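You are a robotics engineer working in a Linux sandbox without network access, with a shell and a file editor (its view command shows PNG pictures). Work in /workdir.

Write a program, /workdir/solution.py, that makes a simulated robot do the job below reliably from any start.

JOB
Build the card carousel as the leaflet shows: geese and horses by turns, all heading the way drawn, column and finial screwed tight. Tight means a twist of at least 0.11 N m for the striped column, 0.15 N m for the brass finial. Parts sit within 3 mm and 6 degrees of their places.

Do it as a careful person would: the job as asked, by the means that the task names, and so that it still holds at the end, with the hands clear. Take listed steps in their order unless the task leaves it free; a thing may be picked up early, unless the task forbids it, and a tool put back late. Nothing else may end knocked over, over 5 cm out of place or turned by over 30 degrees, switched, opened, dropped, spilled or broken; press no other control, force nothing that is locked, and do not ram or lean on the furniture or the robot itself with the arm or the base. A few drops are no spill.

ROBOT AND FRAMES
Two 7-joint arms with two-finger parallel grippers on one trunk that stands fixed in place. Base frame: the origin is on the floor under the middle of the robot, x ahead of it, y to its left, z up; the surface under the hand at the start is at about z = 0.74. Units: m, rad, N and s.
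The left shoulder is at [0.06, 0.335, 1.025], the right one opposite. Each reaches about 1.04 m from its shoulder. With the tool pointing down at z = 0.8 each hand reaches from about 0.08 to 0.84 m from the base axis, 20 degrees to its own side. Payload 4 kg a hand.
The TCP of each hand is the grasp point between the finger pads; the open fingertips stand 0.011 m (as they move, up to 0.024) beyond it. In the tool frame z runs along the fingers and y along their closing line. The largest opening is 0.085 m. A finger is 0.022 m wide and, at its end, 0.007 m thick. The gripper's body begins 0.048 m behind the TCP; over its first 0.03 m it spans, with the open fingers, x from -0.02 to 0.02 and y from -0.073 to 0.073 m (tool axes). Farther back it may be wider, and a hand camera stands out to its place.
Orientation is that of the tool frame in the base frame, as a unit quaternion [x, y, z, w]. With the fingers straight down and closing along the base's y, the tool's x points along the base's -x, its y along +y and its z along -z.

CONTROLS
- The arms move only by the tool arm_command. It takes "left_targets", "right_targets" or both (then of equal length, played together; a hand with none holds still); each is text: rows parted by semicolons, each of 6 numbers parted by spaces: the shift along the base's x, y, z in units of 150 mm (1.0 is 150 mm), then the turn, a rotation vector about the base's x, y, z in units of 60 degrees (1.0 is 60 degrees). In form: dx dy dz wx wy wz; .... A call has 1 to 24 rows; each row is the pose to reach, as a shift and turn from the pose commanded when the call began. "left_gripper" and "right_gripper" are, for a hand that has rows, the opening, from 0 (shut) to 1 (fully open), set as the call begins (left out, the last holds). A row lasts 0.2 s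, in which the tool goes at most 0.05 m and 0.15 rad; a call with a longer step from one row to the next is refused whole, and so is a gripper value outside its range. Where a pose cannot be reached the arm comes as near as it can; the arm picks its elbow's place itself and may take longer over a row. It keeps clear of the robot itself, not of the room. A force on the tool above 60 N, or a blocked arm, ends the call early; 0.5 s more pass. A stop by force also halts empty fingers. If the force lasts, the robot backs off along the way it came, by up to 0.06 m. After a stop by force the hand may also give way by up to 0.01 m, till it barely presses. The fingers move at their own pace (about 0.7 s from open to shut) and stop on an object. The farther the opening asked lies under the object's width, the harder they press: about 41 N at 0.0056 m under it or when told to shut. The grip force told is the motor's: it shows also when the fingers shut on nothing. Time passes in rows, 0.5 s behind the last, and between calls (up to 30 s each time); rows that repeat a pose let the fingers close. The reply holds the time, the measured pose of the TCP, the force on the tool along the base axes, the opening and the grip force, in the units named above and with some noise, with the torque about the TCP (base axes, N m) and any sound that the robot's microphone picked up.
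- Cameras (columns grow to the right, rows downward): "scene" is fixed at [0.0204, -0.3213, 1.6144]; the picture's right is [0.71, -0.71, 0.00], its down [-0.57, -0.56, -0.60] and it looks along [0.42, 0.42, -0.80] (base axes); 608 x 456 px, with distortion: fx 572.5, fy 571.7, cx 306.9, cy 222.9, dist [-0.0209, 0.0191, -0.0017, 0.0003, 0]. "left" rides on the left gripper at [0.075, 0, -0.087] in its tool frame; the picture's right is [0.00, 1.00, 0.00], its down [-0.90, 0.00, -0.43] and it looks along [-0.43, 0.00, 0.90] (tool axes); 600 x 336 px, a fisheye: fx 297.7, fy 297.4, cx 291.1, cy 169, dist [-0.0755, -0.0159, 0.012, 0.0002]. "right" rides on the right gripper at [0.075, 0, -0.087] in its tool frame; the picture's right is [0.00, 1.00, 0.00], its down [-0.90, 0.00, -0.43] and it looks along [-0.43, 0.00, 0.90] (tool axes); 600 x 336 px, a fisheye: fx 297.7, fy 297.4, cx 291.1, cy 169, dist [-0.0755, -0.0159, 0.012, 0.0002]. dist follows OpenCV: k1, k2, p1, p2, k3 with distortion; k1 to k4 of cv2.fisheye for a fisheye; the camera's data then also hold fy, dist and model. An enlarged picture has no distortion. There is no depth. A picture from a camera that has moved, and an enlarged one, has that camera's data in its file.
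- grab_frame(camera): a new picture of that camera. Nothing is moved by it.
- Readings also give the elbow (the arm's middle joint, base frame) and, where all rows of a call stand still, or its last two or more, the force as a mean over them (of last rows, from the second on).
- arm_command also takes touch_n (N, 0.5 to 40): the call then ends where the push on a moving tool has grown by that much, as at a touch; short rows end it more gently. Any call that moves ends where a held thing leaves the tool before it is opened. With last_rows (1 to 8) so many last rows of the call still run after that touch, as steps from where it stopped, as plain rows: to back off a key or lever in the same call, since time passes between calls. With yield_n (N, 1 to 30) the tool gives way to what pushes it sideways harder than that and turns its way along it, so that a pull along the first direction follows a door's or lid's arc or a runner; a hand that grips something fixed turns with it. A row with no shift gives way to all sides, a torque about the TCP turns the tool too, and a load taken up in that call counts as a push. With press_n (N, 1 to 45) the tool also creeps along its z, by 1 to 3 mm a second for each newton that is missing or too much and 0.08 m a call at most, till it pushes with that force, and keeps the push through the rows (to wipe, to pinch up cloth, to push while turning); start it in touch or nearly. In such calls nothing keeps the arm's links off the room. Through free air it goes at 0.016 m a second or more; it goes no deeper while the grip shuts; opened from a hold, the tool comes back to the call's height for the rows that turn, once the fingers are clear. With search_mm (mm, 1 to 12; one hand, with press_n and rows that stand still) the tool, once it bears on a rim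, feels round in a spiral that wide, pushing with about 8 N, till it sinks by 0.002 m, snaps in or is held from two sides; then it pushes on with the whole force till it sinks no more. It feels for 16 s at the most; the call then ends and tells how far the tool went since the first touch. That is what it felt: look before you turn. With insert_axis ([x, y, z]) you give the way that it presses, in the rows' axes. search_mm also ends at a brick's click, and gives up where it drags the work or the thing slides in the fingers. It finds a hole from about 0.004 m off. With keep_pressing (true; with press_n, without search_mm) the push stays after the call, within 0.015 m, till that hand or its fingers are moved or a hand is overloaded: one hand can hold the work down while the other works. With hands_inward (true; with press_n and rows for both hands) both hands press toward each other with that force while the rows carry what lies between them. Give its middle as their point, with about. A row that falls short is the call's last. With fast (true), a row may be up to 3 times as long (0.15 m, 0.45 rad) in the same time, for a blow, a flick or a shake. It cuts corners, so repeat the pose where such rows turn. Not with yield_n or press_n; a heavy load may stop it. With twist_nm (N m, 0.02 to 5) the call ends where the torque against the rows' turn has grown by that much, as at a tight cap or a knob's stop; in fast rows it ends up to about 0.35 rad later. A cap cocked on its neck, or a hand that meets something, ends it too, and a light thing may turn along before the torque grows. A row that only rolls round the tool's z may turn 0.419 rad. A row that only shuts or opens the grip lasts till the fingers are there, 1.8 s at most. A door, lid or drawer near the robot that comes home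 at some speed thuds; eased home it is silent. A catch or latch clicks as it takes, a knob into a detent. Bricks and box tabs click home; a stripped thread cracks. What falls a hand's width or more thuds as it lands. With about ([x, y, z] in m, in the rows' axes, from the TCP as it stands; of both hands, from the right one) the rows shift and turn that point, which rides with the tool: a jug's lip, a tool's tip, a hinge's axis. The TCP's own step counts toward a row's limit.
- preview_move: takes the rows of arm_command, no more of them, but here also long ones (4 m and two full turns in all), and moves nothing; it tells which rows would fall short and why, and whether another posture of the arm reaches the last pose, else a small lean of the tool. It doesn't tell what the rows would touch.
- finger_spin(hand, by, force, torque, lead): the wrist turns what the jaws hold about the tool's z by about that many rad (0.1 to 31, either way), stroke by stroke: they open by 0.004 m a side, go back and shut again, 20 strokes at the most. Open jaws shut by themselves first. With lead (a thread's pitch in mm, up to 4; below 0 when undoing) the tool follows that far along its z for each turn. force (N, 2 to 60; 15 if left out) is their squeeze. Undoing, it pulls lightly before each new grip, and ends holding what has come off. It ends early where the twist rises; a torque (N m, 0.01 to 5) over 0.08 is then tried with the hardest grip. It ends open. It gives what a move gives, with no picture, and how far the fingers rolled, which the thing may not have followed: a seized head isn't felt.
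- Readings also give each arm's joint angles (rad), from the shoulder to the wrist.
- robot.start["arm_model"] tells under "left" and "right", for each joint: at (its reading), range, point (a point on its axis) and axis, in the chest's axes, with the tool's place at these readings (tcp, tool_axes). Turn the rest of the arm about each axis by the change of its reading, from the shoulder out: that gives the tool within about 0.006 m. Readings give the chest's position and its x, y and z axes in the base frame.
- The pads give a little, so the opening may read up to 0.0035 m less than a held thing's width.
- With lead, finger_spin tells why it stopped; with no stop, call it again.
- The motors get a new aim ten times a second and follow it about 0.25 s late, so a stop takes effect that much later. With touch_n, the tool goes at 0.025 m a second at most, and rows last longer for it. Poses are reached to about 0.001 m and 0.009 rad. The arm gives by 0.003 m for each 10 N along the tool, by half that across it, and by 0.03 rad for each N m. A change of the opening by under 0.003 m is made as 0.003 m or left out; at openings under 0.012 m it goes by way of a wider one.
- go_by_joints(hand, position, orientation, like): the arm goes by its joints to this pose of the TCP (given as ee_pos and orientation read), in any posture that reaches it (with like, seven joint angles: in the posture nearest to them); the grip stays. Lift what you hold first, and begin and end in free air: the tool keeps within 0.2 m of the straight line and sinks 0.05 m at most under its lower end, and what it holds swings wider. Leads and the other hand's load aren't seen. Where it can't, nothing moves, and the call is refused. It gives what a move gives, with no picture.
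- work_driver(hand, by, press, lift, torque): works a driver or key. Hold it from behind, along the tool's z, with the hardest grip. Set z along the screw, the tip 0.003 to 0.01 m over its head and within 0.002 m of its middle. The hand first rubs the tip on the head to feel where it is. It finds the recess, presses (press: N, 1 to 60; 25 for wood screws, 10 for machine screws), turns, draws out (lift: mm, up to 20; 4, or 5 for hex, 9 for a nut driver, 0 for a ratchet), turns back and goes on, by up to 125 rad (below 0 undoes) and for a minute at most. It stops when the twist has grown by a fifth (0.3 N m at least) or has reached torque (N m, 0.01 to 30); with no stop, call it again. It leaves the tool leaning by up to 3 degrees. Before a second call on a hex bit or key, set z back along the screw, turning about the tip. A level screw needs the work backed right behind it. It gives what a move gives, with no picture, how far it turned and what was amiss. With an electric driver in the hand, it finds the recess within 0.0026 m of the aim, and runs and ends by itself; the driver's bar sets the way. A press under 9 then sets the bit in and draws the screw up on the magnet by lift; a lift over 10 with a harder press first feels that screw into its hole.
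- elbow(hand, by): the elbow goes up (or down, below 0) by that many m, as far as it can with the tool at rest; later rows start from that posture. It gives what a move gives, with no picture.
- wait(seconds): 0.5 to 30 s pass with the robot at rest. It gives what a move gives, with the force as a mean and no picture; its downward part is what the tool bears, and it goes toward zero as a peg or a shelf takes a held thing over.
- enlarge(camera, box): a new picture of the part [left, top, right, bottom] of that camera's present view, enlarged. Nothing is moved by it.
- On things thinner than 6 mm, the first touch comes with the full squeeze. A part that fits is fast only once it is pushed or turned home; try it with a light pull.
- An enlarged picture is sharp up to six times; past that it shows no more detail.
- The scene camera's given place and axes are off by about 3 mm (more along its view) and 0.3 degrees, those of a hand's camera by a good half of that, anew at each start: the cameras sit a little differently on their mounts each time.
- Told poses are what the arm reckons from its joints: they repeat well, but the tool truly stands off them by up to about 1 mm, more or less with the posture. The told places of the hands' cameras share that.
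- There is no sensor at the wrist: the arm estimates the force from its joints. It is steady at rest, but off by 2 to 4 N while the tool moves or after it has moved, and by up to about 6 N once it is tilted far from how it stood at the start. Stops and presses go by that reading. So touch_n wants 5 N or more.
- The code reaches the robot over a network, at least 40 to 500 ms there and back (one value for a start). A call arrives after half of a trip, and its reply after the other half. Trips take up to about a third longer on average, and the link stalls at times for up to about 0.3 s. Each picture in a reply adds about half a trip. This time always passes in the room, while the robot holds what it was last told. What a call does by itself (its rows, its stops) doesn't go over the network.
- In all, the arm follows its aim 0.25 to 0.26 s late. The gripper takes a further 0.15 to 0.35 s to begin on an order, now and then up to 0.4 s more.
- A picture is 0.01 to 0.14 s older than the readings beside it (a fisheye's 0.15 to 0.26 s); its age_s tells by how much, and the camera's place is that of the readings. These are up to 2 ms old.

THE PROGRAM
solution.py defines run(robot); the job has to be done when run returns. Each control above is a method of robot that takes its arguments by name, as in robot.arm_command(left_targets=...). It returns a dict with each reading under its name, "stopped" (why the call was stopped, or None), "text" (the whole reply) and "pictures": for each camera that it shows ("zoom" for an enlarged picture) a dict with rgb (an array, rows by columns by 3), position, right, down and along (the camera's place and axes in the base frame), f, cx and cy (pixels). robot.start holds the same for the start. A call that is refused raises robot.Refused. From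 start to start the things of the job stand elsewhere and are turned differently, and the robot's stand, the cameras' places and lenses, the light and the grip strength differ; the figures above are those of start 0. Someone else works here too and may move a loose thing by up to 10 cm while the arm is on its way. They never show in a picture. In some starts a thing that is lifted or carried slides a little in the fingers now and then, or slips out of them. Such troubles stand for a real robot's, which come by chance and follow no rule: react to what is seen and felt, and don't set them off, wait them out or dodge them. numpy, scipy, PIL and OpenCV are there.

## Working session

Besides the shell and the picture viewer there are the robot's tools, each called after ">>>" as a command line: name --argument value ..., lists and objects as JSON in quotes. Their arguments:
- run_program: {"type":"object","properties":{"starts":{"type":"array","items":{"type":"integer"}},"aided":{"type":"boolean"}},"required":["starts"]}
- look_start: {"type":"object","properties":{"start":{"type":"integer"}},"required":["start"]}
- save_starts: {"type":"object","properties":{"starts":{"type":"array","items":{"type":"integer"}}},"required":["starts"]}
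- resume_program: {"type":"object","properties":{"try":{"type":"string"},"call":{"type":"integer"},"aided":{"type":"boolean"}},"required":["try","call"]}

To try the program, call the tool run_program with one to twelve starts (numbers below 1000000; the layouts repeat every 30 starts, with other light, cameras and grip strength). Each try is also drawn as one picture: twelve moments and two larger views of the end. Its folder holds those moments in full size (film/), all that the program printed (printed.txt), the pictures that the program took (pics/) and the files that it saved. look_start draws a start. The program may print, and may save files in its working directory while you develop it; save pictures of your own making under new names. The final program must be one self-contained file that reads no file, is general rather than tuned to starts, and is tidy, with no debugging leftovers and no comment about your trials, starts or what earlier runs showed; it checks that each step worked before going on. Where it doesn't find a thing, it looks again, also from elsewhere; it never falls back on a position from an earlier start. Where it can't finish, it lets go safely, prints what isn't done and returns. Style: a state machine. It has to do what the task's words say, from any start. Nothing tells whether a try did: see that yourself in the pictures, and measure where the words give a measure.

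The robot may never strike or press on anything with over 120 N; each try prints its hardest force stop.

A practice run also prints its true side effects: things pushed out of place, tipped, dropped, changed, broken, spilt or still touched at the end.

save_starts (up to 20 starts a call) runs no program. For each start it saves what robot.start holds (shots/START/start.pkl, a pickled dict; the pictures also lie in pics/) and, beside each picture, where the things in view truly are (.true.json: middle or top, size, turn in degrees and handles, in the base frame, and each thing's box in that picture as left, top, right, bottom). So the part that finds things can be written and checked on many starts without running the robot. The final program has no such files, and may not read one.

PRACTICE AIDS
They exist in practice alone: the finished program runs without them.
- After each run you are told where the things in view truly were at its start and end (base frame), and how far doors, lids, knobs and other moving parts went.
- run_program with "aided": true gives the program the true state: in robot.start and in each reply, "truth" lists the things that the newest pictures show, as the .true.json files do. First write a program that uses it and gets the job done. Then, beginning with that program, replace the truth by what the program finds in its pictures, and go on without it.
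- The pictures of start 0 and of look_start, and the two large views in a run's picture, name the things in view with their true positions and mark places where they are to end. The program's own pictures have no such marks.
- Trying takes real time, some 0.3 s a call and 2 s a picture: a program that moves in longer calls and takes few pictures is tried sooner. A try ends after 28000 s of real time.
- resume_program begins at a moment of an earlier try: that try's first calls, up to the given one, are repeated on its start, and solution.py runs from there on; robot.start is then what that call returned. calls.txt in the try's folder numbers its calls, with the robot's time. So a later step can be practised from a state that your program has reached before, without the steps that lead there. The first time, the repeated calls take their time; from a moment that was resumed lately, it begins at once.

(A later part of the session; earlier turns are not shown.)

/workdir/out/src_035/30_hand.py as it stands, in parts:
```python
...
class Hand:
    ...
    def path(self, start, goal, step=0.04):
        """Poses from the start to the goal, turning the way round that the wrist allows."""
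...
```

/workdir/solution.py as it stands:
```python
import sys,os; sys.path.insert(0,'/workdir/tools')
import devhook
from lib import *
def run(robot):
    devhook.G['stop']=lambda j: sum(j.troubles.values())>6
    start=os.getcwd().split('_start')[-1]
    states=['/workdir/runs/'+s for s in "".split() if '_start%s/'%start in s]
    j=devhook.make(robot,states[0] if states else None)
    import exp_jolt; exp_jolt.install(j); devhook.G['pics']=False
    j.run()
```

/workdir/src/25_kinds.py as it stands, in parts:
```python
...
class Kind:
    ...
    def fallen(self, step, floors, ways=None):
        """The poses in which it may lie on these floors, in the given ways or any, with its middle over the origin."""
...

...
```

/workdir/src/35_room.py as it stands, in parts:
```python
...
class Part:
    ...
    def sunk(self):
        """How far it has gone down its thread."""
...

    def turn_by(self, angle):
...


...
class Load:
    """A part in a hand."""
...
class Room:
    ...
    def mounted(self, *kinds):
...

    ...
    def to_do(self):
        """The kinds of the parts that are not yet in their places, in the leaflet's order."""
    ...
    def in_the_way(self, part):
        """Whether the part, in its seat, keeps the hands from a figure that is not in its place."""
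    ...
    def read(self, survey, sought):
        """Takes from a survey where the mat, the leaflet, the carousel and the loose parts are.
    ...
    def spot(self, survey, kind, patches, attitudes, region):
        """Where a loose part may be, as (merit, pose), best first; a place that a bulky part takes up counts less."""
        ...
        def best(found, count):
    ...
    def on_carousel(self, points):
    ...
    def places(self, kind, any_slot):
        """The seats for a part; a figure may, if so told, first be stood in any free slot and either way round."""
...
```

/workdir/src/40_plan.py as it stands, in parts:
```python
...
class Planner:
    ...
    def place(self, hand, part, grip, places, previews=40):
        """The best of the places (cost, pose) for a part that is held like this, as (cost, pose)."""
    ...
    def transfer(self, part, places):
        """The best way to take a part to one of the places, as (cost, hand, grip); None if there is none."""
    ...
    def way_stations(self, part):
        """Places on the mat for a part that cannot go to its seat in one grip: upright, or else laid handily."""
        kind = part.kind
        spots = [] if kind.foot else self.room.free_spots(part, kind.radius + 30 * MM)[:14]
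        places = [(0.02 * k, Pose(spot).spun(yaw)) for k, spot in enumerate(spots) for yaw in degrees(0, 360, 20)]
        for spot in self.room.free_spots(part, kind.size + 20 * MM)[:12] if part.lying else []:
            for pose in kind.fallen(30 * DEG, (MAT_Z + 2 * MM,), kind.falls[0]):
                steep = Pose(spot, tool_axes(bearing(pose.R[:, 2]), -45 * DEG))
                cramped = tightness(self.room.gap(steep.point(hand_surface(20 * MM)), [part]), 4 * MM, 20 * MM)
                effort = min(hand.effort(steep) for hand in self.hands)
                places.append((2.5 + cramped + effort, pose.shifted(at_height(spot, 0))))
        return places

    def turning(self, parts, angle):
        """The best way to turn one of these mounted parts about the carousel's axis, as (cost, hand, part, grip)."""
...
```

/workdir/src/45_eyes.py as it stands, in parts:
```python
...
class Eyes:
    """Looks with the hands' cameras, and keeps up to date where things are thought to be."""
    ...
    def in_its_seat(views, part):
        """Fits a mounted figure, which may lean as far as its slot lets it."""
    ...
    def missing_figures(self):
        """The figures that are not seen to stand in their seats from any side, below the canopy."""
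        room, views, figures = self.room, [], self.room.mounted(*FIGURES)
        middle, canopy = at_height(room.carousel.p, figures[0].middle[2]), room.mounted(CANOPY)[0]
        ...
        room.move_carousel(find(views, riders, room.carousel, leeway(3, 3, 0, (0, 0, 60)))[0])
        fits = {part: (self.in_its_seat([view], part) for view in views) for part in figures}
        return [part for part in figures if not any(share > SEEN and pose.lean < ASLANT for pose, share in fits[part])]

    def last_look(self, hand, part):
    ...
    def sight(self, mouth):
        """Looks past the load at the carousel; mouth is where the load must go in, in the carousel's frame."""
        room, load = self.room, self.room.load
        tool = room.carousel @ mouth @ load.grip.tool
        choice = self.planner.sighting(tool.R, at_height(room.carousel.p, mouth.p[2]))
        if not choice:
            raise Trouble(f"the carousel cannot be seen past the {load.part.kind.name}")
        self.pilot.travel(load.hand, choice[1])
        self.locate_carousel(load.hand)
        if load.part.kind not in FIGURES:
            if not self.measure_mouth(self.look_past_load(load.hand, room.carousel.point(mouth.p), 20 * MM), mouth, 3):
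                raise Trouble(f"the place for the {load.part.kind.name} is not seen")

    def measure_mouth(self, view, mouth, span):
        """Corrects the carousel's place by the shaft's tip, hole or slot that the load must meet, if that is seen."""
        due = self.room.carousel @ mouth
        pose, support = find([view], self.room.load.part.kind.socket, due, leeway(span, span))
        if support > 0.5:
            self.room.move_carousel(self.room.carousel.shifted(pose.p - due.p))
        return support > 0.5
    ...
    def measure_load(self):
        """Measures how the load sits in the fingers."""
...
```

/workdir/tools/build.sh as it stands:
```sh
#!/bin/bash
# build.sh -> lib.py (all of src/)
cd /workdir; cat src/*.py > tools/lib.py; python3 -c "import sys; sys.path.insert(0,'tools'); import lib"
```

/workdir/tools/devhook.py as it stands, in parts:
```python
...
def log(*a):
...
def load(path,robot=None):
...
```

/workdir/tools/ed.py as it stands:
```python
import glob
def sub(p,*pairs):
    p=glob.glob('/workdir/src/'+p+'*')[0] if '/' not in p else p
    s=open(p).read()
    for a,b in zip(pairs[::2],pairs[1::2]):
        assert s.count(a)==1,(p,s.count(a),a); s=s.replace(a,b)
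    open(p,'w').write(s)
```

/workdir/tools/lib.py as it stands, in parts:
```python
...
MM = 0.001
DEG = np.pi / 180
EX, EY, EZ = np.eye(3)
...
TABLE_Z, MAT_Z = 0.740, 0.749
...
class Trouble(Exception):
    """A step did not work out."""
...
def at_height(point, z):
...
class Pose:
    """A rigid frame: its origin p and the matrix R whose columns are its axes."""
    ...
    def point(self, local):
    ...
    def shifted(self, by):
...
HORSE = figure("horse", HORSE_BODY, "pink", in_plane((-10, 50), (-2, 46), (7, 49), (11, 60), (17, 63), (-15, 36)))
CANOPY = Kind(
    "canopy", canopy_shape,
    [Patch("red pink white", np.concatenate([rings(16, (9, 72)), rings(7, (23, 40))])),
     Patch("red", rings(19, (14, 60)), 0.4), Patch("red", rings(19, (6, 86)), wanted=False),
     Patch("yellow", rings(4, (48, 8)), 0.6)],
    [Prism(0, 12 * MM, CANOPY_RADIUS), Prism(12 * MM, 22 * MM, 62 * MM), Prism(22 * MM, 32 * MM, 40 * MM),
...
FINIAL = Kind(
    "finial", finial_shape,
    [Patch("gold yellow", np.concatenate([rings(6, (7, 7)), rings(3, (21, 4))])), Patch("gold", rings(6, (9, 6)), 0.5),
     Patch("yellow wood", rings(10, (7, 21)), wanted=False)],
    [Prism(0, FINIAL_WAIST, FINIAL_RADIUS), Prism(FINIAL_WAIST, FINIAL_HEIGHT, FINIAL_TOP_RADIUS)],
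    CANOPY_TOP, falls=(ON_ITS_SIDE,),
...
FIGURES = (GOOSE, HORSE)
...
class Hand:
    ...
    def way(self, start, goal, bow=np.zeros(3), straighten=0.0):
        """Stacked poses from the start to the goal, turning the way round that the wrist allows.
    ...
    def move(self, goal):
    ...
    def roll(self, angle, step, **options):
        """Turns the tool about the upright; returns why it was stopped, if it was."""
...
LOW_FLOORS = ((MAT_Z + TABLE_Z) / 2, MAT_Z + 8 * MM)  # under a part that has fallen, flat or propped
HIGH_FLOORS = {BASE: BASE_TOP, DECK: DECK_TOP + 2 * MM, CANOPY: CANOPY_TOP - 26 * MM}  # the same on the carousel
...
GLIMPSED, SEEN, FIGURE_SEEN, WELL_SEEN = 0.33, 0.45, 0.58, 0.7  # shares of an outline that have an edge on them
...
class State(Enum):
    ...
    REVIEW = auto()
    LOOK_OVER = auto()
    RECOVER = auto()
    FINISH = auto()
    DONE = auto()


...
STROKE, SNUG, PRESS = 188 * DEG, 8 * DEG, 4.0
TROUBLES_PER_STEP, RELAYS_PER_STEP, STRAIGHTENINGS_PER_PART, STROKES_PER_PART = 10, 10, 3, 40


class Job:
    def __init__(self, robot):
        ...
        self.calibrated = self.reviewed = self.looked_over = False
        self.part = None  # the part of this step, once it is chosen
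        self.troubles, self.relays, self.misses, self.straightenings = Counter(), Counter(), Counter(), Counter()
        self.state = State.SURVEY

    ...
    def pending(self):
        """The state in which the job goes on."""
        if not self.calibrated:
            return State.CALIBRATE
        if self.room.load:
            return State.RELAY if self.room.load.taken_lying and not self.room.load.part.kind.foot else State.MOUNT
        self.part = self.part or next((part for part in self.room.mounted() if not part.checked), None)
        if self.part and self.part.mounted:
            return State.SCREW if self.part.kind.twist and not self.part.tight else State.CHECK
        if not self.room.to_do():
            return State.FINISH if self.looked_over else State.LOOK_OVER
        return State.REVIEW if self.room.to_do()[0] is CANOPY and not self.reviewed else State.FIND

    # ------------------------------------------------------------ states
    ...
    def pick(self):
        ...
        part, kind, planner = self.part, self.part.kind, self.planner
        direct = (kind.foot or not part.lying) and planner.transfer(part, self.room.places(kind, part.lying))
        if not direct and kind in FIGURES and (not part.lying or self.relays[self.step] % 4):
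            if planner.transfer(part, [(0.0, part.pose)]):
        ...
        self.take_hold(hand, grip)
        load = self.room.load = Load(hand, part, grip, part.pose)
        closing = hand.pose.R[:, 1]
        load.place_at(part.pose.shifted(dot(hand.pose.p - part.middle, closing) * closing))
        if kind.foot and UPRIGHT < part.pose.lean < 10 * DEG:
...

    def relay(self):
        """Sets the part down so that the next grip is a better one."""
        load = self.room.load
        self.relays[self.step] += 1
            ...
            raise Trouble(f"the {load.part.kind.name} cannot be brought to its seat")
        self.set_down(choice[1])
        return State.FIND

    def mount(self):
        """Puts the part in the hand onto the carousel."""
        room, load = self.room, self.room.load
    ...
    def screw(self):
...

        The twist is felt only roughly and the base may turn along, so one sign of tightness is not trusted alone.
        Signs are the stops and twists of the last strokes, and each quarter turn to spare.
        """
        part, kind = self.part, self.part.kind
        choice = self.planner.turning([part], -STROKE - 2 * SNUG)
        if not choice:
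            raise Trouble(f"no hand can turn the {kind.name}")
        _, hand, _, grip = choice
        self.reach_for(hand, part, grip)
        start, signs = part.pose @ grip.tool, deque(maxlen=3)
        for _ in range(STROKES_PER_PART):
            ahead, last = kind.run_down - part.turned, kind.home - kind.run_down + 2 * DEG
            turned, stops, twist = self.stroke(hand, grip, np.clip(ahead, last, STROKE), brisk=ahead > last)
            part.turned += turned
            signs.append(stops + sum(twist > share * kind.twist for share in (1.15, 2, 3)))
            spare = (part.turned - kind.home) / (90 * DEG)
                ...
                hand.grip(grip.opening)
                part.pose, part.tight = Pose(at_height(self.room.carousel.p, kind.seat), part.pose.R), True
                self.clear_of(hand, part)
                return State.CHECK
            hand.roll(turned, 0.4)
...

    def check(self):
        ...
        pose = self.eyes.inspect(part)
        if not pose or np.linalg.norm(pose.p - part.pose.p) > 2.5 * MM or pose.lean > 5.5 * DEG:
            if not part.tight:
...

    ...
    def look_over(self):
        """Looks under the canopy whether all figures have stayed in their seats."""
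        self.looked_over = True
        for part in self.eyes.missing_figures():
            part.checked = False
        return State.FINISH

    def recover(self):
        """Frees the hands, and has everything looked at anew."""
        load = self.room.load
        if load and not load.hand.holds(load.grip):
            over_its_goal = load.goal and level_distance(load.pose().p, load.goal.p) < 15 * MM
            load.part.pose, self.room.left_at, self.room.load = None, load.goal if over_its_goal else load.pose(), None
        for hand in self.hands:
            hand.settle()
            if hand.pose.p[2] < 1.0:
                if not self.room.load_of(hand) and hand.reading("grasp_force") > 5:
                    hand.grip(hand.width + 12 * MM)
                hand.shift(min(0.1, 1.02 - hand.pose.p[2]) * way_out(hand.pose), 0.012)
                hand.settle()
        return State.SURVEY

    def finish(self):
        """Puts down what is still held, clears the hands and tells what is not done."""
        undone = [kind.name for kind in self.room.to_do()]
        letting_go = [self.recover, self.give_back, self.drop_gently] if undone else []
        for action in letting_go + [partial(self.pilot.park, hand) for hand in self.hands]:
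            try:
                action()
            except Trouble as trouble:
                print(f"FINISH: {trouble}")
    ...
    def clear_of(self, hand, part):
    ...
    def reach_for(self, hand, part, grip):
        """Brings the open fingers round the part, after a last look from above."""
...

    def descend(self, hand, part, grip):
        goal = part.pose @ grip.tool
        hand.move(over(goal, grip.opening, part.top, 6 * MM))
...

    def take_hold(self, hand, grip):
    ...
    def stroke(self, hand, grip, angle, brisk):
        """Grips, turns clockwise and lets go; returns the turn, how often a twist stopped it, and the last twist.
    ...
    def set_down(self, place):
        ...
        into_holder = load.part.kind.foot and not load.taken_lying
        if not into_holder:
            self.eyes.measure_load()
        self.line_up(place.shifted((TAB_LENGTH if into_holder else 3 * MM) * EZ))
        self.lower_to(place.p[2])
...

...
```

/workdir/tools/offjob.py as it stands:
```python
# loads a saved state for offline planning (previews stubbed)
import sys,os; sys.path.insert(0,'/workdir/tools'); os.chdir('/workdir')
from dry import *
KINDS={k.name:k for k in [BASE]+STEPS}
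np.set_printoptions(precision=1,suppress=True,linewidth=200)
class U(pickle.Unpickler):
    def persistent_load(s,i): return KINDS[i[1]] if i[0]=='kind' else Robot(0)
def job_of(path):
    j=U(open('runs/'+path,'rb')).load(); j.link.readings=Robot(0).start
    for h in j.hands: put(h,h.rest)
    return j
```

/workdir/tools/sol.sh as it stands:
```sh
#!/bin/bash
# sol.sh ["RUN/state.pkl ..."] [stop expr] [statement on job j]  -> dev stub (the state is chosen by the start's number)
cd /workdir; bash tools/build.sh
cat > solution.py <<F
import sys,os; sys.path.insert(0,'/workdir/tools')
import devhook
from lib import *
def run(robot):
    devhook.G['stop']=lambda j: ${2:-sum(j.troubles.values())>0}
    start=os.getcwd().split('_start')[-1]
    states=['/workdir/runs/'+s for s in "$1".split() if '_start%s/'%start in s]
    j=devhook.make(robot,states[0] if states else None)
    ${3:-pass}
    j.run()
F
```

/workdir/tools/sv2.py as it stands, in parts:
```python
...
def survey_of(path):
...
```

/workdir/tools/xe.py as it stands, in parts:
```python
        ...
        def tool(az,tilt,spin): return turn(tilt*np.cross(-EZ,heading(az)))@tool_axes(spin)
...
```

```bash
cd /workdir && python - <<'E'
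import sys; sys.path.insert(0,'tools')
from ed import sub
sub('40_plan',
'''            for pose in kind.fallen(30 * DEG, (MAT_Z + 2 * MM,), kind.falls[0]):
''','''            for pose in [pose for pose in kind.fallen(30 * DEG, (MAT_Z + 2 * MM,)) if pose.lean > 70 * DEG]:
''')
sub('45_eyes',
'''        fits = {part: (self.in_its_seat([view], part) for view in views) for part in figures}
        return [part for part in figures if not any(share > SEEN and pose.lean < ASLANT for pose, share in fits[part])]
''','''        return [part for part in figures if not any(self.is_seen_seated(view, part) for view in views)]

    def is_seen_seated(self, view, part):
        pose, support = self.in_its_seat([view], part)
        return support > SEEN and pose.lean < ASLANT
''')
sub('50_job',
'''    LOOK_OVER = auto()
''','''    LOOK_OVER = auto()
    UNSCREW = auto()
''',
'''TROUBLES_PER_STEP, RELAYS_PER_STEP, STRAIGHTENINGS_PER_PART, STROKES_PER_PART = 10, 10, 3, 40
''','''TROUBLES_PER_STEP, RELAYS_PER_STEP, STRAIGHTENINGS_PER_PART, STROKES_PER_PART, REOPENINGS = 10, 10, 3, 40, 3
''',
'''        self.part = None  # the part of this step, once it is chosen
''','''        self.part = None  # the part of this step, once it is chosen
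        self.reopenings = 0  # how often the canopy has had to come off again
''',
'''        if not self.calibrated:
            return State.CALIBRATE
        if self.room.load:
            return State.RELAY if self.room.load.taken_lying and not self.room.load.part.kind.foot else State.MOUNT
        self.part = self.part or next((part for part in self.room.mounted() if not part.checked), None)
        if self.part and self.part.mounted:
            return State.SCREW if self.part.kind.twist and not self.part.tight else State.CHECK
        if not self.room.to_do():
            return State.FINISH if self.looked_over else State.LOOK_OVER
        return State.REVIEW if self.room.to_do()[0] is CANOPY and not self.reviewed else State.FIND
''','''        room, load = self.room, self.room.load
        if not self.calibrated:
            return State.CALIBRATE
        if load:
            aside = room.in_the_way(load.part) or (load.taken_lying and not load.part.kind.foot)
            return State.RELAY if aside else State.MOUNT
        covers = [part for part in room.mounted() if room.in_the_way(part)]
        if covers:
            self.part = covers[-1]
            return State.UNSCREW if self.part.kind.twist else State.PICK
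        self.part = self.part or next((part for part in room.mounted() if not part.checked), None)
        if self.part and self.part.mounted:
            return State.SCREW if self.part.kind.twist and not self.part.tight else State.CHECK
        if not room.to_do():
            return State.FINISH if self.looked_over else State.LOOK_OVER
        return State.REVIEW if room.to_do()[0] is CANOPY and not self.reviewed else State.FIND
''',
'''        direct = (kind.foot or not part.lying) and planner.transfer(part, self.room.places(kind, part.lying))
''','''        for_its_seat = (kind.foot or not part.lying) and not self.room.in_the_way(part)
        direct = for_its_seat and planner.transfer(part, self.room.places(kind, part.lying))
''',
'''        load = self.room.load = Load(hand, part, grip, part.pose)
''','''        load = self.room.load = Load(hand, part, grip, part.pose)
        part.mounted, part.checked, part.turned = False, False, 0.0
''',
'''        """Sets the part down so that the next grip is a better one."""
''','''        """Sets the part down, so that the next grip is a better one or so that it is out of the way."""
''',
'''        self.set_down(choice[1])
        return State.FIND
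''','''        self.set_down(choice[1])
        if self.room.in_the_way(load.part):
            self.part = self.room.left_at = None
        return self.pending()
''',
'''        Signs are the stops and twists of the last strokes, and each quarter turn to spare.
        """
        part, kind = self.part, self.part.kind
        choice = self.planner.turning([part], -STROKE - 2 * SNUG)
        if not choice:
            raise Trouble(f"no hand can turn the {kind.name}")
        _, hand, _, grip = choice
        self.reach_for(hand, part, grip)
        start, signs = part.pose @ grip.tool, deque(maxlen=3)
        for _ in range(STROKES_PER_PART):
            ahead, last = kind.run_down - part.turned, kind.home - kind.run_down + 2 * DEG
            turned, stops, twist = self.stroke(hand, grip, np.clip(ahead, last, STROKE), brisk=ahead > last)
            part.turned += turned
''','''        Signs are the stops and twists of the last strokes, and each quarter turn to spare.
        The finial is drawn tight only after a look at the figures, which its thread can jolt as it takes.
        """
        part, kind = self.part, self.part.kind
        hand, grip = self.reach_to_turn(part, -STROKE - 2 * SNUG)
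        start, signs = part.pose @ grip.tool, deque(maxlen=3)
        for _ in range(STROKES_PER_PART):
            ahead, last = kind.run_down - part.turned, kind.home - kind.run_down + 2 * DEG
            if kind is FINIAL and ahead <= last and not self.looked_over and self.reopenings < REOPENINGS:
                self.clear_of(hand, part)
                return State.LOOK_OVER
            turned, stops, twist = self.stroke(hand, grip, np.clip(ahead, last, STROKE), brisk=ahead > last)
            part.turn_by(turned)
''',
'''                part.pose, part.tight = Pose(at_height(self.room.carousel.p, kind.seat), part.pose.R), True
''','''                part.pose, part.tight = Pose(at_height(self.room.carousel.p, kind.seat), part.pose.R), True
                self.looked_over = False
''',
'pose.lean > 5.5 * DEG:','pose.lean > ASLANT:',
'''        self.looked_over = True
        for part in self.eyes.missing_figures():
            part.checked = False
        return State.FINISH
''','''        self.looked_over = True
        missing = self.eyes.missing_figures()
        for part in missing:
            part.checked = False
        if self.room.mounted(FINIAL)[0].tight:
            return State.FINISH
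        if missing:
            self.reviewed = self.looked_over = False
            self.reopenings += 1
        return self.pending()

    def unscrew(self):
        """Turns the finial back off its thread, with a turn to spare."""
        part = self.part
        hand, grip = self.reach_to_turn(part, STROKE)
        start = part.pose @ grip.tool
        while part.turned > -2 * np.pi:
            self.take_hold(hand, grip)
            stopped = hand.roll(STROKE, 0.16)
            if stopped:
                raise Trouble(f"the {part.kind.name} does not come off: {stopped}")
            part.turn_by(-STROKE)
            hand.grip(grip.opening)
            hand.roll(-STROKE, 0.4)
            hand.move(start)
        self.clear_of(hand, part)
        return State.PICK
''',
'''    def descend(self, hand, part, grip):
''','''    def reach_to_turn(self, part, angle):
        """Brings fingers that can turn the part by this angle round it, at one height however far it has sunk."""
        choice = self.planner.turning([part], angle)
        if not choice:
            raise Trouble(f"no hand can turn the {part.kind.name}")
        _, hand, _, grip = choice
        grip = replace(grip, tool=grip.tool.shifted(part.sunk * EZ))
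        self.reach_for(hand, part, grip)
        return hand, grip

    def descend(self, hand, part, grip):
''',
'''        if not into_holder:
            self.eyes.measure_load()
''','''        if not into_holder and place.lean < 45 * DEG:
            self.eyes.measure_load()
''')
E
bash tools/build.sh; awk 'length>120{print FILENAME": "FNR}' src/*.py; python tools/unused.py | tail -5; grep -n "PENNANT" src/*.py
```

```text
unused ['_', '__getitem__', '__init__', '__matmul__', '__post_init__', 'check', 'finish', 'look_over', 'mount', 'pick', 'relay', 'review', 'screw', 'turn_deck', 'unscrew']
undefined ['refusal', 'trouble']
src/20_shapes.py:111:PENNANT = in_plane((2.5, 23.9), (25.5, 31.9), (2.5, 39.9))
src/20_shapes.py:115:    pennant = card(PENNANT, thickness=1.2 * MM, spacing=2 * MM)
src/45_eyes.py:102:            pose = max(pose, pose.turned(np.pi * pose.R[:, 0], pose.point(PENNANT[1])),
```

```bash
cd /workdir && python - <<'E'
import sys; sys.path.insert(0,'tools')
from ed import sub
sub('50_job','''        if foot.p[2] < (mouth.p[2] + rest.p[2]) / 2:
''','''        if foot.p[2] < (mouth.p[2] + rest.p[2]) / 2:
            del self.misses[part]
''')
E
bash tools/build.sh; grep -H "TRUTH" runs/06[5-9]*/log.txt runs/070*/log.txt runs/05*/log.txt 2>/dev/null | cut -c1-28 | uniq -c | tr '\n' ' '; cat > tools/leads.py <<'E'
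# rank of the true place among the leads, for surveys after a drop in dev runs
from sv2 import *
import offjob,re
for run in sys.argv[1:]:
    L=open('runs/%s/log.txt'%run).read().split('\n'); states=sorted(glob.glob('runs/%s/state_*.pkl'%run)); done=set()
    for sf in states:
        j=offjob.job_of(sf[5:])
        if j.state is not State.SURVEY or not j.part or j.part.kind not in FIGURES or not j.room.left_at or j.part.mounted or j.room.load or j.step in done: continue
        n=j.eyes.surveys+1; done.add(j.step)
        if not os.path.exists('runs/%s/truth%d.pkl'%(run,n)): continue
        S,c=survey_of('runs/%s/views%d.pkl'%(run,n)); T=pickle.load(open('runs/%s/truth%d.pkl'%(run,n),'rb')); k=j.part.kind
        T=[t for t in T if t['name'].endswith(k.name)][::-1]; T=[t for t in T if t['tilt']>8 or abs(t['centre'][2]-.824)>.004 and abs(t['centre'][2]-.801)>.004]
        t0=time.time(); j.room.read(S,j.part); leads=[j.part.pose]+j.room.leads
        print(run,n,k.name,[(t['centre'],t['tilt']) for t in T[:1]],'%.0fs'%(time.time()-t0),[(int(1000*np.linalg.norm(p.point(k.middle)-T[0]['centre'])),int(p.lean/DEG)) for p in leads] if T else '',flush=True)
E
python tools/leads.py 069_start147 069_start125 069_start145 069_start146 069_start174 070_start156 066_start139 066_start140 066_start141 066_start142 066_start143 065_start130 065_start131 065_start132 065_start133 065_start137 065_start138 2>&1 | cut -c1-220
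```

```text
      1 runs/065_start130/log.txt:[1       1 runs/066_start141/log.txt:[4       1 runs/066_start141/log.txt:[7       1 runs/066_start143/log.txt:[7       1 runs/066_start143/log.txt:[6       2 runs/066_start144/log.txt:[4       2 runs/066_start144/log.txt:[5       2 runs/066_start144/log.txt:[6       2 runs/066_start144/log.txt:[7       1 runs/067_start144/log.txt:[5       3 runs/069_start129/log.txt:[7       3 runs/069_start129/log.txt:[8       3 runs/069_start129/log.txt:[9       3 runs/069_start145/log.txt:[5       1 runs/069_start145/log.txt:[6       2 runs/069_start145/log.txt:[7       2 runs/069_start145/log.txt:[8       1 runs/069_start145/log.txt:[9       1 runs/069_start146/log.txt:[1       1 runs/069_start146/log.txt:[4       1 runs/069_start147/log.txt:[8       1 runs/069_start147/log.txt:[3       1 runs/069_start147/log.txt:[4       2 runs/069_start147/log.txt:[5       1 runs/069_start147/log.txt:[6       2 runs/069_start147/log.txt:[8       1 runs/069_start147/log.txt:[1       1 runs/070_start156/log.txt:[8       2 runs/070_start156/log.txt:[4       2 runs/070_start156/log.txt:[5       1 runs/070_start156/log.txt:[6       1 runs/050_start63/log.txt:[42       1 runs/050_start63/log.txt:[68       1 runs/050_start68/log.txt:[77       1 runs/050_start68/log.txt:[12       1 runs/050_start68/log.txt:[14       1 runs/050_start68/log.txt:[16       1 runs/050_start68/log.txt:[19       1 runs/050_start68/log.txt:[21       1 runs/050_start68/log.txt:[24       1 runs/050_start73/log.txt:[22       1 runs/050_start73/log.txt:[24       1 runs/050_start73/log.txt:[26 069_start147 3 goose [([0.507, -0.043, 0.834], 0)] 24s [(20, 0), (41, 77), (245, 90), (24, 54), (111, 0), (42, 0), (63, 0)]
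069_start147 7 horse [([0.478, -0.19, 0.759], 86)] 25s [(1, 90), (23, 77), (37, 0), (29, 55), (49, 0), (42, 0), (58, 0)]
069_start147 8 goose [([0.566, -0.068, 0.76], 100)] 25s [(154, 0), (41, 20), (17, 54), (310, 54), (316, 90), (50, 0), (42, 0), (114, 0)]
069_start146 3 goose [] 24s 
Traceback (most recent call last):
  File "/workdir/tools/leads.py", line 11, in <module>
    S,c=survey_of('runs/%s/views%d.pkl'%(run,n)); T=pickle.load(open('runs/%s/truth%d.pkl'%(run,n),'rb')); k=j.part.kind
        ~~~~~~~~~^^^^^^^^^^^^^^^^^^^^^^^^^^^^^^^
  File "/workdir/tools/sv2.py", line 9, in survey_of
    V=views_of(path); casts={s:colour_cast([v for t,v in V if t==s]) for s in dict(V)}
  File "/workdir/tools/sv2.py", line 5, in views_of
    for side,raw,d in pickle.load(open(path,'rb')):
                                  ~~~~^^^^^^^^^^^
FileNotFoundError: [Errno 2] No such file or directory: 'runs/070_start156/views6.pkl'
```

```bash
cd /workdir && cat > tools/leads2.py <<'E'
from sv2 import *
import offjob
for run,n in (('069_start147',3),('069_start147',4),('069_start147',8),('069_start147',7)):
    for sf in sorted(glob.glob('runs/%s/state_*.pkl'%run)):
        j=offjob.job_of(sf[5:])
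        if j.state is State.SURVEY and j.eyes.surveys+1==n: break
    S,c=survey_of('runs/%s/views%d.pkl'%(run,n)); T=pickle.load(open('runs/%s/truth%d.pkl'%(run,n),'rb')); k=j.part.kind
    T=[t for t in T if t['name'].endswith(k.name)][::-1]; t=[t for t in T if t['tilt']>8 or abs(t['centre'][2]-.824)>.004 and abs(t['centre'][2]-.801)>.004][0]
    room=j.room; room.read(S,j.part); print(n,t['centre'],t['yaw'],t['tilt'],'left_at',room.left_at.p*1000)
    high=[HIGH_FLOORS[p.kind] for p in room.mounted(*HIGH_FLOORS)]
    for floors,region in ((LOW_FLOORS,room.on_table),(high,room.on_carousel)):
        for w,ways in enumerate(k.falls):
            F=room.spot(S,k,k.lying_patches[ways],k.fallen(4*DEG,floors,ways),region)[:4]
            print('  ',w,[('%.2f'%m,((p.point(k.middle)-t['centre'])*1000).round().astype(int).tolist(),int(p.lean/DEG)) for m,p in F])
E
python tools/leads2.py 2>&1 | cut -c1-220; sed -n '/class Survey/,$p' src/15_survey.py
```

```text
3 [0.507, -0.043, 0.834] 24.0 0 left_at [505.7 -43.2 830.8]
   0 [('0.98', [208, 254, -75], 90), ('0.89', [226, 296, -75], 90), ('0.89', [206, 218, -75], 90), ('0.85', [204, 114, -75], 90)]
   1 [('0.70', [206, 256, -49], 77), ('0.68', [278, 300, -48], 109), ('0.59', [204, 154, -49], 77), ('0.59', [198, -80, -60], 109)]
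   2 [('0.98', [204, 250, -59], 54), ('0.80', [246, 296, -47], 55), ('0.62', [200, 218, -59], 55), ('0.62', [286, 306, -47], 54)]
   0 [('0.10', [30, -4, -47], 90), ('0.08', [-52, 64, -47], 90), ('0.06', [30, 52, -47], 90), ('0.05', [16, -34, -47], 90)]
   1 [('0.24', [28, 104, -20], 109), ('0.24', [-50, 68, -21], 77), ('0.17', [12, 34, -21], 77), ('0.14', [-46, 98, -21], 77)]
   2 [('0.20', [20, -4, 2], 0), ('0.18', [-46, 70, 2], 0), ('0.17', [24, 98, -1], 19), ('0.14', [-42, 40, -1], 19)]
4 [0.507, -0.043, 0.834] 24.0 0 left_at [505.7 -43.2 830.8]
   0 [('0.98', [208, 252, -75], 90), ('0.91', [204, 216, -75], 90), ('0.88', [236, 296, -75], 90), ('0.83', [204, 114, -75], 90)]
   1 [('0.71', [210, 264, -49], 77), ('0.55', [264, 300, -48], 109), ('0.52', [204, 156, -49], 77), ('0.50', [232, 290, -62], 77)]
   2 [('0.89', [246, 294, -59], 54), ('0.75', [310, -138, -29], 19), ('0.70', [198, 242, -59], 54), ('0.64', [276, 296, -26], 0)]
   0 [('0.10', [26, -16, -47], 90), ('0.09', [70, 110, -47], 90), ('0.09', [-60, 74, -47], 90), ('0.08', [26, 86, -47], 90)]
   1 [('0.29', [-52, 58, -21], 77), ('0.21', [40, 100, -21], 77), ('0.19', [10, 108, -21], 77), ('0.16', [26, 22, -21], 77)]
   2 [('0.25', [-50, 76, 2], 0), ('0.19', [28, 92, 2], 0), ('0.15', [20, 126, 2], 0), ('0.13', [54, 108, -19], 54)]
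8 [0.566, -0.068, 0.76] 80.0 100 left_at [456.1  20.4 773.4]
   0 [('0.98', [149, 279, -1], 90), ('0.94', [167, 319, -1], 90), ('0.93', [147, 247, -1], 90), ('0.83', [145, 139, -1], 90)]
   1 [('0.74', [145, 281, 25], 77), ('0.74', [205, 317, 26], 109), ('0.72', [251, 531, 26], 109), ('0.60', [145, 177, 25], 77)]
   2 [('0.98', [143, 275, 15], 54), ('0.92', [235, 329, 27], 54), ('0.81', [187, 319, 27], 54), ('0.69', [243, -111, 33], 19)]
   0 [('0.15', [-5, 13, 11], 90), ('0.14', [-15, 129, 27], 90), ('0.09', [-91, 27, 27], 90), ('0.09', [11, 79, 27], 90)]
   1 [('0.18', [-31, 117, 54], 109), ('0.15', [-23, -1, 53], 77), ('0.14', [-11, 49, 54], 109), ('0.12', [-63, 31, 53], 77)]
   2 [('0.23', [-11, 27, 39], 54), ('0.20', [-25, -3, 57], 19), ('0.18', [-41, 23, 57], 19), ('0.18', [-63, -1, 57], 19)]
7 [0.478, -0.19, 0.759] -74.0 86 left_at [ 546.2 -158.4  818. ]
   0 [('0.99', [1, 1, 0], 90), ('0.40', [45, 19, 0], 90), ('0.34', [165, 509, -13], 90), ('0.22', [51, 245, -13], 90)]
   1 [('0.92', [1, 19, 13], 77), ('0.32', [19, -9, 13], 77), ('0.25', [7, -81, 26], 77), ('0.25', [-13, -13, 13], 77)]
   2 [('0.76', [-7, -5, 36], 0), ('0.60', [9, 23, 16], 55), ('0.30', [11, -93, 49], 0), ('0.29', [37, 3, 16], 54)]
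   0 [('0.16', [57, 151, 28], 90), ('0.13', [33, 171, 28], 90), ('0.11', [37, 127, 12], 90), ('0.10', [-1, 157, 28], 90)]
   1 [('0.27', [-11, 173, 54], 77), ('0.21', [65, 165, 54], 77), ('0.17', [35, 169, 39], 108), ('0.13', [47, 133, 38], 77)]
   2 [('0.38', [39, 169, 77], 0), ('0.24', [3, 161, 56], 55), ('0.18', [55, 143, 56], 54), ('0.13', [43, 237, 74], 19)]
class Survey:
    """Whole pictures from several places, laid together over the work area at any height."""

    def __init__(self, views, casts):
        self.views = views
        self.layers = [colour_layers(view, cast) for view, cast in zip(views, casts)]
        self.coarse = [np.arange(low, high, 4 * CELL) for low, high in WORK_AREA]
        self.size = tuple(4 * len(axis) for axis in self.coarse)
        self.corner = np.array([low for low, _ in WORK_AREA]) - 1.5 * CELL
        self.maps = {}

    def level(self, colours, z):
        """A map over x and y of how far these colours are seen at a height."""
        step = int(round((z - MAT_Z) / (4 * MM)))
        if (colours, step) not in self.maps:
            x, y = np.meshgrid(*self.coarse, indexing="ij")
            plane = np.stack([x, y, np.full_like(x, MAT_Z + step * 4 * MM)], -1)
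            shown, seen = np.zeros((2,) + self.size, np.float32)
            for view, layers in zip(self.views, self.layers):
                at = cv2.resize(view.project(plane).astype(np.float32), self.size[::-1])
                shown += cv2.remap(any_of(layers, colours), at, None, cv2.INTER_LINEAR)
                seen += cv2.remap(layers["any"], at, None, cv2.INTER_LINEAR)
            self.maps[colours, step] = (255 * shown / np.maximum(seen, 1)).astype(np.uint8)
        return self.maps[colours, step]

    def match(self, patches, pose):
        """A map of how well the patches fit, for every shift of the pose in x and y."""
        total = np.ones(self.size, np.float32)
        for patch in patches:
            shown, seen = np.zeros((2,) + self.size, np.uint16)
            for point in pose.point(patch.points):
                offsets = np.round(point[:2] / CELL).astype(int)
                to = tuple(slice(max(-k, 0), n - max(k, 0)) for k, n in zip(offsets, self.size))
                source = tuple(slice(max(k, 0), n - max(-k, 0)) for k, n in zip(offsets, self.size))
                shown[to] += self.level(patch.colours, point[2])[source]
                seen[to] += self.level("any", point[2])[source]
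            total *= patch.merit(shown / np.maximum(seen, np.float32(0.6 * 255 * len(patch.points))))
        return total

    def search(self, patches, attitudes, likelihood=None, count=1, apart=30 * MM):
        """The best places of a part as (merit, pose), best first.

        attitudes are poses over the origin; likelihood tells of points how well the part may be there.
        """
        best, which = np.zeros(self.size, np.float32), np.zeros(self.size, int)
        for k, attitude in enumerate(attitudes):
            merit = cv2.GaussianBlur(self.match(patches, attitude), (0, 0), 0.7)
            which[merit > best] = k
            best = np.maximum(best, merit)
        places = np.dstack([*(np.indices(self.size) * CELL + self.corner[:, None, None]), np.zeros(self.size)])
        if likelihood:
            best *= likelihood(places)
        found = []
        for _ in range(count):
            cell = np.unravel_index(best.argmax(), self.size)
            found.append((best[cell], attitudes[which[cell]].shifted(places[cell])))
            cv2.circle(best, (int(cell[1]), int(cell[0])), int(apart / CELL), 0, -1)
        return found
```

```bash
cd /workdir && python - <<'E'
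import sys; sys.path.insert(0,'tools')
from ed import sub
sub('35_room','''        high_floors = [HIGH_FLOORS[part.kind] for part in self.mounted(*HIGH_FLOORS)]
        fallen = [lead for floors, region in ((LOW_FLOORS, self.on_table), (high_floors, self.on_carousel))
                  for ways in kind.falls
                  for lead in self.spot(survey, kind, kind.lying_patches.get(ways, kind.patches),
                                        kind.fallen((4 if kind.foot else 10) * DEG, floors, ways), region)]
        found = best(standing, 3) + [(merit * (1.0 if self.left_at else 0.25), pose) for merit, pose in best(fallen, 4)]
        leads = [pose for _, pose in sorted(found, key=lambda lead: -lead[0])]
        seated = self.left_at and self.on_carousel(self.left_at.p) and self.left_at.p[2] < kind.mouth
        return [self.left_at] + leads if seated else leads
''','''        found, high_floors = best(standing, 3), [HIGH_FLOORS[part.kind] for part in self.mounted(*HIGH_FLOORS)]
        for ways in kind.falls:
            fallen = [lead for floors, region in ((LOW_FLOORS, self.on_table), (high_floors, self.on_carousel))
                      for lead in self.spot(survey, kind, kind.lying_patches.get(ways, kind.patches),
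                                            kind.fallen((4 if kind.foot else 10) * DEG, floors, ways), region)]
            found += [(merit * (1.0 if self.left_at else 0.25), pose) for merit, pose in best(fallen, 4)]
        leads = [pose for _, pose in sorted(found, key=lambda lead: -lead[0])]
        if not self.left_at or not self.on_carousel(self.left_at.p):
            return leads
        if self.left_at.p[2] < kind.mouth:
            return [self.left_at] + leads
        return leads[:2] + [Pose(at_height(self.left_at.p, high_floors[-1]), self.left_at.R)] + leads[2:]
''')
E
bash tools/build.sh; python tools/leads.py 069_start147 | cut -c1-260; grep "== \|TROUBLE\|TRUTH" runs/069_start147/log.txt | sed -n '/TRUTH.*0.566/,/CHECK goose/p' | cut -c1-100 | head
```

```text
069_start147 3 goose [([0.507, -0.043, 0.834], 0)] 24s [(20, 0), (41, 77), (2, 0), (245, 90), (24, 54), (328, 54), (336, 90), (309, 90), (379, 90), (58, 19), (29, 109), (221, 109), (207, 109), (111, 0), (42, 0), (63, 0)]
069_start147 7 horse [([0.478, -0.19, 0.759], 86)] 24s [(1, 90), (23, 77), (37, 0), (29, 55), (48, 90), (24, 77), (40, 54), (49, 0), (22, 77), (42, 0), (58, 77), (36, 90), (39, 90), (105, 0), (58, 0)]
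069_start147 8 goose [([0.566, -0.068, 0.76], 100)] 25s [(154, 0), (41, 20), (17, 54), (310, 54), (316, 90), (3, 90), (287, 90), (360, 90), (405, 54), (15, 109), (317, 77), (378, 109), (87, 77), (50, 0), (42, 0), (114, 0)]
[831 2652s]    TRUTH [([0.53, -0.032, 0.824], 26.0, 0), ([0.566, -0.068, 0.76], 80.0, 100), ([0.538,
[831 2664s] == FIND goose 8 t=2532 previews 483
[849 2774s] == PICK goose 8 t=2642 previews 497
[856 2791s] == RELAY goose 8 t=2663 previews 500
[858 2800s] !! TROUBLE the right arm did not get through: stopped in row 4 (right hand): the held th
[858 2800s] == RECOVER goose 8 t=2668 previews 502
[860 2803s] == SURVEY goose 8 t=2672 previews 502
[879 2830s]    TRUTH [([0.53, -0.032, 0.824], 26.0, 0), ([0.566, -0.068, 0.76], 80.0, 100), ([0.538,
[879 2843s] == FIND goose 8 t=2707 previews 520
[887 2869s] == PICK goose 8 t=2740 previews 524
```

```bash
cd /workdir && bash tools/sol.sh "069_start147/state_1831.pkl" "sum(j.troubles.values())>16" "j.reopenings=0; j.troubles.clear()" && sed -n '1829,1833p' runs/069_start147/calls.txt | cut -c1-150
```

```text
1829 3406.8 s arm_command
1830 3408.2 s arm_command
1831 3410.0 s arm_command
1832 3410.4 s preview_move
1833 3410.8 s preview_move
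```

>>> resume_program --try "069_start147" --call 1831 --aided true

```text
start 147: the program ran to its end; ended at 3790 s after 183 calls; force stops 0; side effects: none; picture: runs/071_start147/film.png
truly, at the start (base frame, m): carousel base middle [0.507, 0.015, 0.78], turned -89.0 degrees; plastic washer middle [0.341, 0.149, 0.759], turned -89.0 degrees; carousel deck middle [0.318, 0.284, 0.762], turned 19.0 degrees; carousel goose middle [0.483, -0.14, 0.801], turned -89.0 degrees; carousel horse middle [0.484, -0.215, 0.801], turned -89.0 degrees; carousel goose middle [0.565, -0.289, 0.801], turned -89.0 degrees; carousel horse middle [0.563, -0.14, 0.801], turned -89.0 degrees; carousel goose middle [0.564, -0.214, 0.801], turned -89.0 degrees; carousel horse middle [0.485, -0.29, 0.801], turned -89.0 degrees; striped canopy middle [0.576, 0.284, 0.773], turned -6.0 degrees; pennant flag middle [0.374, -0.239, 0.777], turned -89.0 degrees; striped column middle [0.678, 0.054, 0.755], turned -165.0 degrees; brass finial middle [0.399, -0.115, 0.762], turned 125.0 degrees; carousel project board middle [0.452, 0.015, 0.751], turned -89.0 degrees; carousel leaflet middle [0.808, 0.031, 0.873], turned -92.0 degrees; tree layer middle [0.576, -0.565, 0.799], turned -90.0 degrees
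truly, at the end (base frame, m): carousel base middle [0.509, 0.016, 0.78], turned -117.0 degrees; carousel deck middle [0.509, 0.016, 0.786], turned -98.0 degrees; carousel goose middle [0.529, -0.035, 0.824], turned 22.0 degrees; carousel horse middle [0.56, 0.009, 0.824], turned 82.0 degrees; carousel goose middle [0.457, 0.023, 0.824], turned -98.0 degrees; carousel horse middle [0.476, -0.025, 0.824], turned -37.0 degrees; carousel goose middle [0.541, 0.057, 0.824], turned 142.0 degrees; carousel horse middle [0.489, 0.064, 0.824], turned -157.0 degrees; striped canopy middle [0.509, 0.016, 0.896], turned -135.0 degrees; pennant flag middle [0.509, 0.003, 0.962], turned -91.0 degrees; striped column middle [0.509, 0.016, 0.865], turned -64.0 degrees; brass finial middle [0.509, 0.016, 0.933], turned 154.0 degrees; tree layer middle [0.576, -0.565, 0.799], turned -90.0 degrees; battery light bar middle [0.529, -0.565, 0.757], turned -90.0 degrees; scalloped mount middle [0.624, -0.565, 0.799], turned -90.0 degrees; grass layer middle [0.675, -0.565, 0.799], turned -90.0 degrees
The carousel is built.
```

```bash
cd /workdir; grep "== \|TROUBLE" runs/071_start147/log.txt | cut -c1-110; head -14 runs/071_start147/screw.txt | cut -c1-230; cat solution.py | tail -5
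```

```text
[1831 0s] == SCREW finial 10 t=3410 previews 0
[1866 158s] == LOOK_OVER finial 10 t=3511 previews 2
[1882 214s] == SCREW finial 10 t=3554 previews 16
[1902 301s] == CHECK finial 10 t=3623 previews 18
[1908 311s] == FIND flag 11 t=3638 previews 22
[1913 324s] == PICK flag 11 t=3653 previews 27
[1922 343s] == MOUNT flag 11 t=3678 previews 31
[1936 363s] == CHECK flag 11 t=3698 previews 35
[1943 376s] == LOOK_OVER flag 12 t=3718 previews 39
[1959 428s] == FINISH flag 12 t=3757 previews 53
1832 [] [507.9  15.1 998.1] [-1.1  0.7  0. ]  [('base', [509, 16, 780], -113.0, 0), ('lumn', [509, 16, 865], -60.0, 0), ('nial', [509, 16, 937], -130.0, 0)] [4, 0, 0, 0, 0, 0]
1834 [] [509.4  16.3 979.5] [-0.2 -0.1  0.9]  [('base', [509, 16, 780], -113.0, 0), ('lumn', [509, 16, 865], -60.0, 0), ('nial', [509, 16, 937], -130.0, 0)] [4, 0, 0, 0, 0, 0]
1835 ['touch_n'] [509.2  16.2 949. ] [-0.2 -0.1  1.8]  [('base', [509, 16, 780], -113.0, 0), ('lumn', [509, 16, 865], -60.0, 0), ('nial', [509, 16, 937], -130.0, 0)] [4, 0, 0, 0, 0, 0]
1836 ['left_gripper'] [509.1  16.2 949.3] [-0.3  0.2  2.3]  [('base', [509, 16, 780], -113.0, 0), ('lumn', [509, 16, 865], -60.0, 0), ('nial', [509, 16, 937], -130.0, 0)] [4, 0, 0, 0, 0, 0]
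1837 ['press_n'] [508.   15.3 948.7] [ 0.3 -0.5  2.7]  [('base', [509, 16, 780], -113.0, 0), ('lumn', [509, 16, 865], -60.0, 0), ('nial', [509, 16, 937], 42.0, 0)] [4, 0, 0, 0, 0, 0]
1838 ['left_gripper'] [508.7  16.4 947.5] [-0.8 -0.1 -0.2]  [('base', [509, 16, 780], -113.0, 0), ('lumn', [509, 16, 865], -60.0, 0), ('nial', [509, 16, 937], 41.0, 0)] [4, 0, 0, 0, 0, 0]
1839 [] [508.7  16.4 947.1] [0.8 0.8 0.8]  [('base', [509, 16, 780], -113.0, 0), ('lumn', [509, 16, 865], -60.0, 0), ('nial', [509, 16, 937], 41.0, 0)] [4, 0, 0, 0, 0, 0]
1840 [] [509.7  15.9 949.9] [-0.5  0.4  0.9]  [('base', [509, 16, 780], -113.0, 0), ('lumn', [509, 16, 865], -60.0, 0), ('nial', [509, 16, 937], 41.0, 0)] [4, 0, 0, 0, 0, 0]
1841 ['left_gripper'] [509.4  16.1 949.7] [-1.8  0.9  1.1]  [('base', [509, 16, 781], -113.0, 0), ('lumn', [509, 16, 866], -60.0, 0), ('nial', [509, 16, 937], 41.0, 0)] [4, 0, 0, 0, 0, 0]
1842 ['press_n'] [508.6  15.1 948.7] [-3.4  0.3  5.2]  [('base', [509, 16, 780], -113.0, 0), ('lumn', [509, 16, 865], -60.0, 0), ('nial', [509, 16, 936], -147.0, 0)] [4, 0, 0, 0, 0, 0]
1843 ['left_gripper'] [508.6  15.1 948.8] [-0.3 -0.1  0.5]  [('base', [509, 16, 780], -113.0, 0), ('lumn', [509, 16, 865], -60.0, 0), ('nial', [509, 16, 936], -147.0, 0)] [4, 0, 0, 0, 0, 0]
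1844 [] [509.4  15.7 946.2] [-1.   2.   1.6]  [('base', [509, 16, 780], -113.0, 0), ('lumn', [509, 16, 865], -60.0, 0), ('nial', [509, 16, 936], -147.0, 0)] [4, 0, 0, 0, 0, 0]
1845 [] [509.4  16.7 949.3] [-0.8  0.7 -1. ]  [('base', [509, 16, 780], -113.0, 0), ('lumn', [509, 16, 865], -60.0, 0), ('nial', [509, 16, 936], -147.0, 0)] [4, 0, 0, 0, 0, 0]
1846 ['left_gripper'] [509.4  16.7 949.1] [-0.4  0.6 -0.9]  [('base', [509, 16, 780], -113.0, 0), ('lumn', [509, 16, 865], -60.0, 0), ('nial', [509, 16, 936], -147.0, 0)] [4, 0, 0, 0, 0, 0]
    start=os.getcwd().split('_start')[-1]
    states=['/workdir/runs/'+s for s in "069_start147/state_1831.pkl".split() if '_start%s/'%start in s]
    j=devhook.make(robot,states[0] if states else None)
    j.reopenings=0; j.troubles.clear()
    j.run()
```

```bash
cd /workdir && cat >> tools/devhook.py <<'E'
def false_alarm(j):
    "the first look-over reports a horse as missing"
    real=Eyes.missing_figures
    def once(s):
        found=real(s); Eyes.missing_figures=real; log('FAKE ALARM; real:',len(found))
        return found or s.room.mounted(HORSE)[:1]
    Eyes.missing_figures=once
E
bash tools/sol.sh "069_start147/state_1831.pkl" "sum(j.troubles.values())>6" "j.reopenings=0; j.troubles.clear(); devhook.false_alarm(j)"
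```

```text
(no output)
```

>>> resume_program --try "069_start147" --call 1831 --aided true

```text
start 147: the program ran to its end; ended at 3914 s after 325 calls; force stops 0; side effects: cr canopy is still touched; cr finial is still touched; picture: runs/072_start147/film.png
truly, at the start (base frame, m): carousel base middle [0.507, 0.015, 0.78], turned -89.0 degrees; plastic washer middle [0.341, 0.149, 0.759], turned -89.0 degrees; carousel deck middle [0.318, 0.284, 0.762], turned 19.0 degrees; carousel goose middle [0.483, -0.14, 0.801], turned -89.0 degrees; carousel horse middle [0.484, -0.215, 0.801], turned -89.0 degrees; carousel goose middle [0.565, -0.289, 0.801], turned -89.0 degrees; carousel horse middle [0.563, -0.14, 0.801], turned -89.0 degrees; carousel goose middle [0.564, -0.214, 0.801], turned -89.0 degrees; carousel horse middle [0.485, -0.29, 0.801], turned -89.0 degrees; striped canopy middle [0.576, 0.284, 0.773], turned -6.0 degrees; pennant flag middle [0.374, -0.239, 0.777], turned -89.0 degrees; striped column middle [0.678, 0.054, 0.755], turned -165.0 degrees; brass finial middle [0.399, -0.115, 0.762], turned 125.0 degrees; carousel project board middle [0.452, 0.015, 0.751], turned -89.0 degrees; carousel leaflet middle [0.808, 0.031, 0.873], turned -92.0 degrees; tree layer middle [0.576, -0.565, 0.799], turned -90.0 degrees
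truly, at the end (base frame, m): carousel base middle [0.509, 0.016, 0.78], turned -113.0 degrees; carousel deck middle [0.509, 0.016, 0.786], turned -100.0 degrees; carousel goose middle [0.527, -0.034, 0.824], turned 20.0 degrees; carousel horse middle [0.56, 0.007, 0.824], turned 80.0 degrees; carousel goose middle [0.389, 0.022, 0.774], turned -7.0 degrees; carousel horse middle [0.406, -0.014, 0.761], turned -110.0 degrees; carousel goose middle [0.54, 0.053, 0.824], turned 140.0 degrees; carousel horse middle [0.481, 0.065, 0.825], turned -159.0 degrees; striped canopy middle [0.41, 0.554, 1.059], turned 89.0 degrees; pennant flag middle [0.374, -0.239, 0.777], turned -89.0 degrees; striped column middle [0.439, 0.548, 1.069], turned 40.0 degrees; brass finial middle [0.376, 0.561, 1.047], turned 89.0 degrees; carousel project board middle [0.452, 0.015, 0.751], turned -89.0 degrees; carousel leaflet middle [0.808, 0.031, 0.873], turned -92.0 degrees
RELAY: the finial is not seen in the fingers
SURVEY: the carousel is not in sight
SURVEY: the carousel is not in sight
SURVEY: the carousel is not in sight
SURVEY: the carousel is not in sight
SURVEY: the carousel is not in sight
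SURVEY: the carousel is not in sight
```

```bash
cd /workdir; grep "== \|TROUBLE\|FAKE" runs/072_start147/log.txt | cut -c1-130
```

```text
[1831 0s] == SCREW finial 10 t=3410 previews 0
[1866 199s] == LOOK_OVER finial 10 t=3512 previews 2
[1882 258s] FAKE ALARM; real: 0
[1882 258s] == UNSCREW finial 9 t=3555 previews 16
[1928 501s] == PICK finial 9 t=3709 previews 18
[1934 518s] == RELAY finial 9 t=3722 previews 21
[1936 537s] !! TROUBLE the finial is not seen in the fingers
[1936 537s] == RECOVER finial 9 t=3726 previews 23
[1937 550s] == SURVEY finial 9 t=3730 previews 23
[1956 634s] !! TROUBLE the carousel is not in sight
[1956 634s] == RECOVER finial 9 t=3767 previews 40
[1956 634s] == SURVEY finial 9 t=3767 previews 40
[1972 693s] !! TROUBLE the carousel is not in sight
[1972 693s] == RECOVER finial 9 t=3794 previews 56
[1972 693s] == SURVEY finial 9 t=3794 previews 56
[1988 764s] !! TROUBLE the carousel is not in sight
[1988 764s] == RECOVER finial 9 t=3826 previews 72
[1988 764s] == SURVEY finial 9 t=3826 previews 72
[2004 827s] !! TROUBLE the carousel is not in sight
[2004 827s] == RECOVER finial 9 t=3854 previews 88
[2004 827s] == SURVEY finial 9 t=3854 previews 88
[2020 879s] !! TROUBLE the carousel is not in sight
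[2020 879s] == RECOVER finial 9 t=3882 previews 104
[2020 879s] == SURVEY finial 9 t=3882 previews 104
[2036 936s] !! TROUBLE the carousel is not in sight
[2036 936s] == RECOVER finial 9 t=3913 previews 120
```

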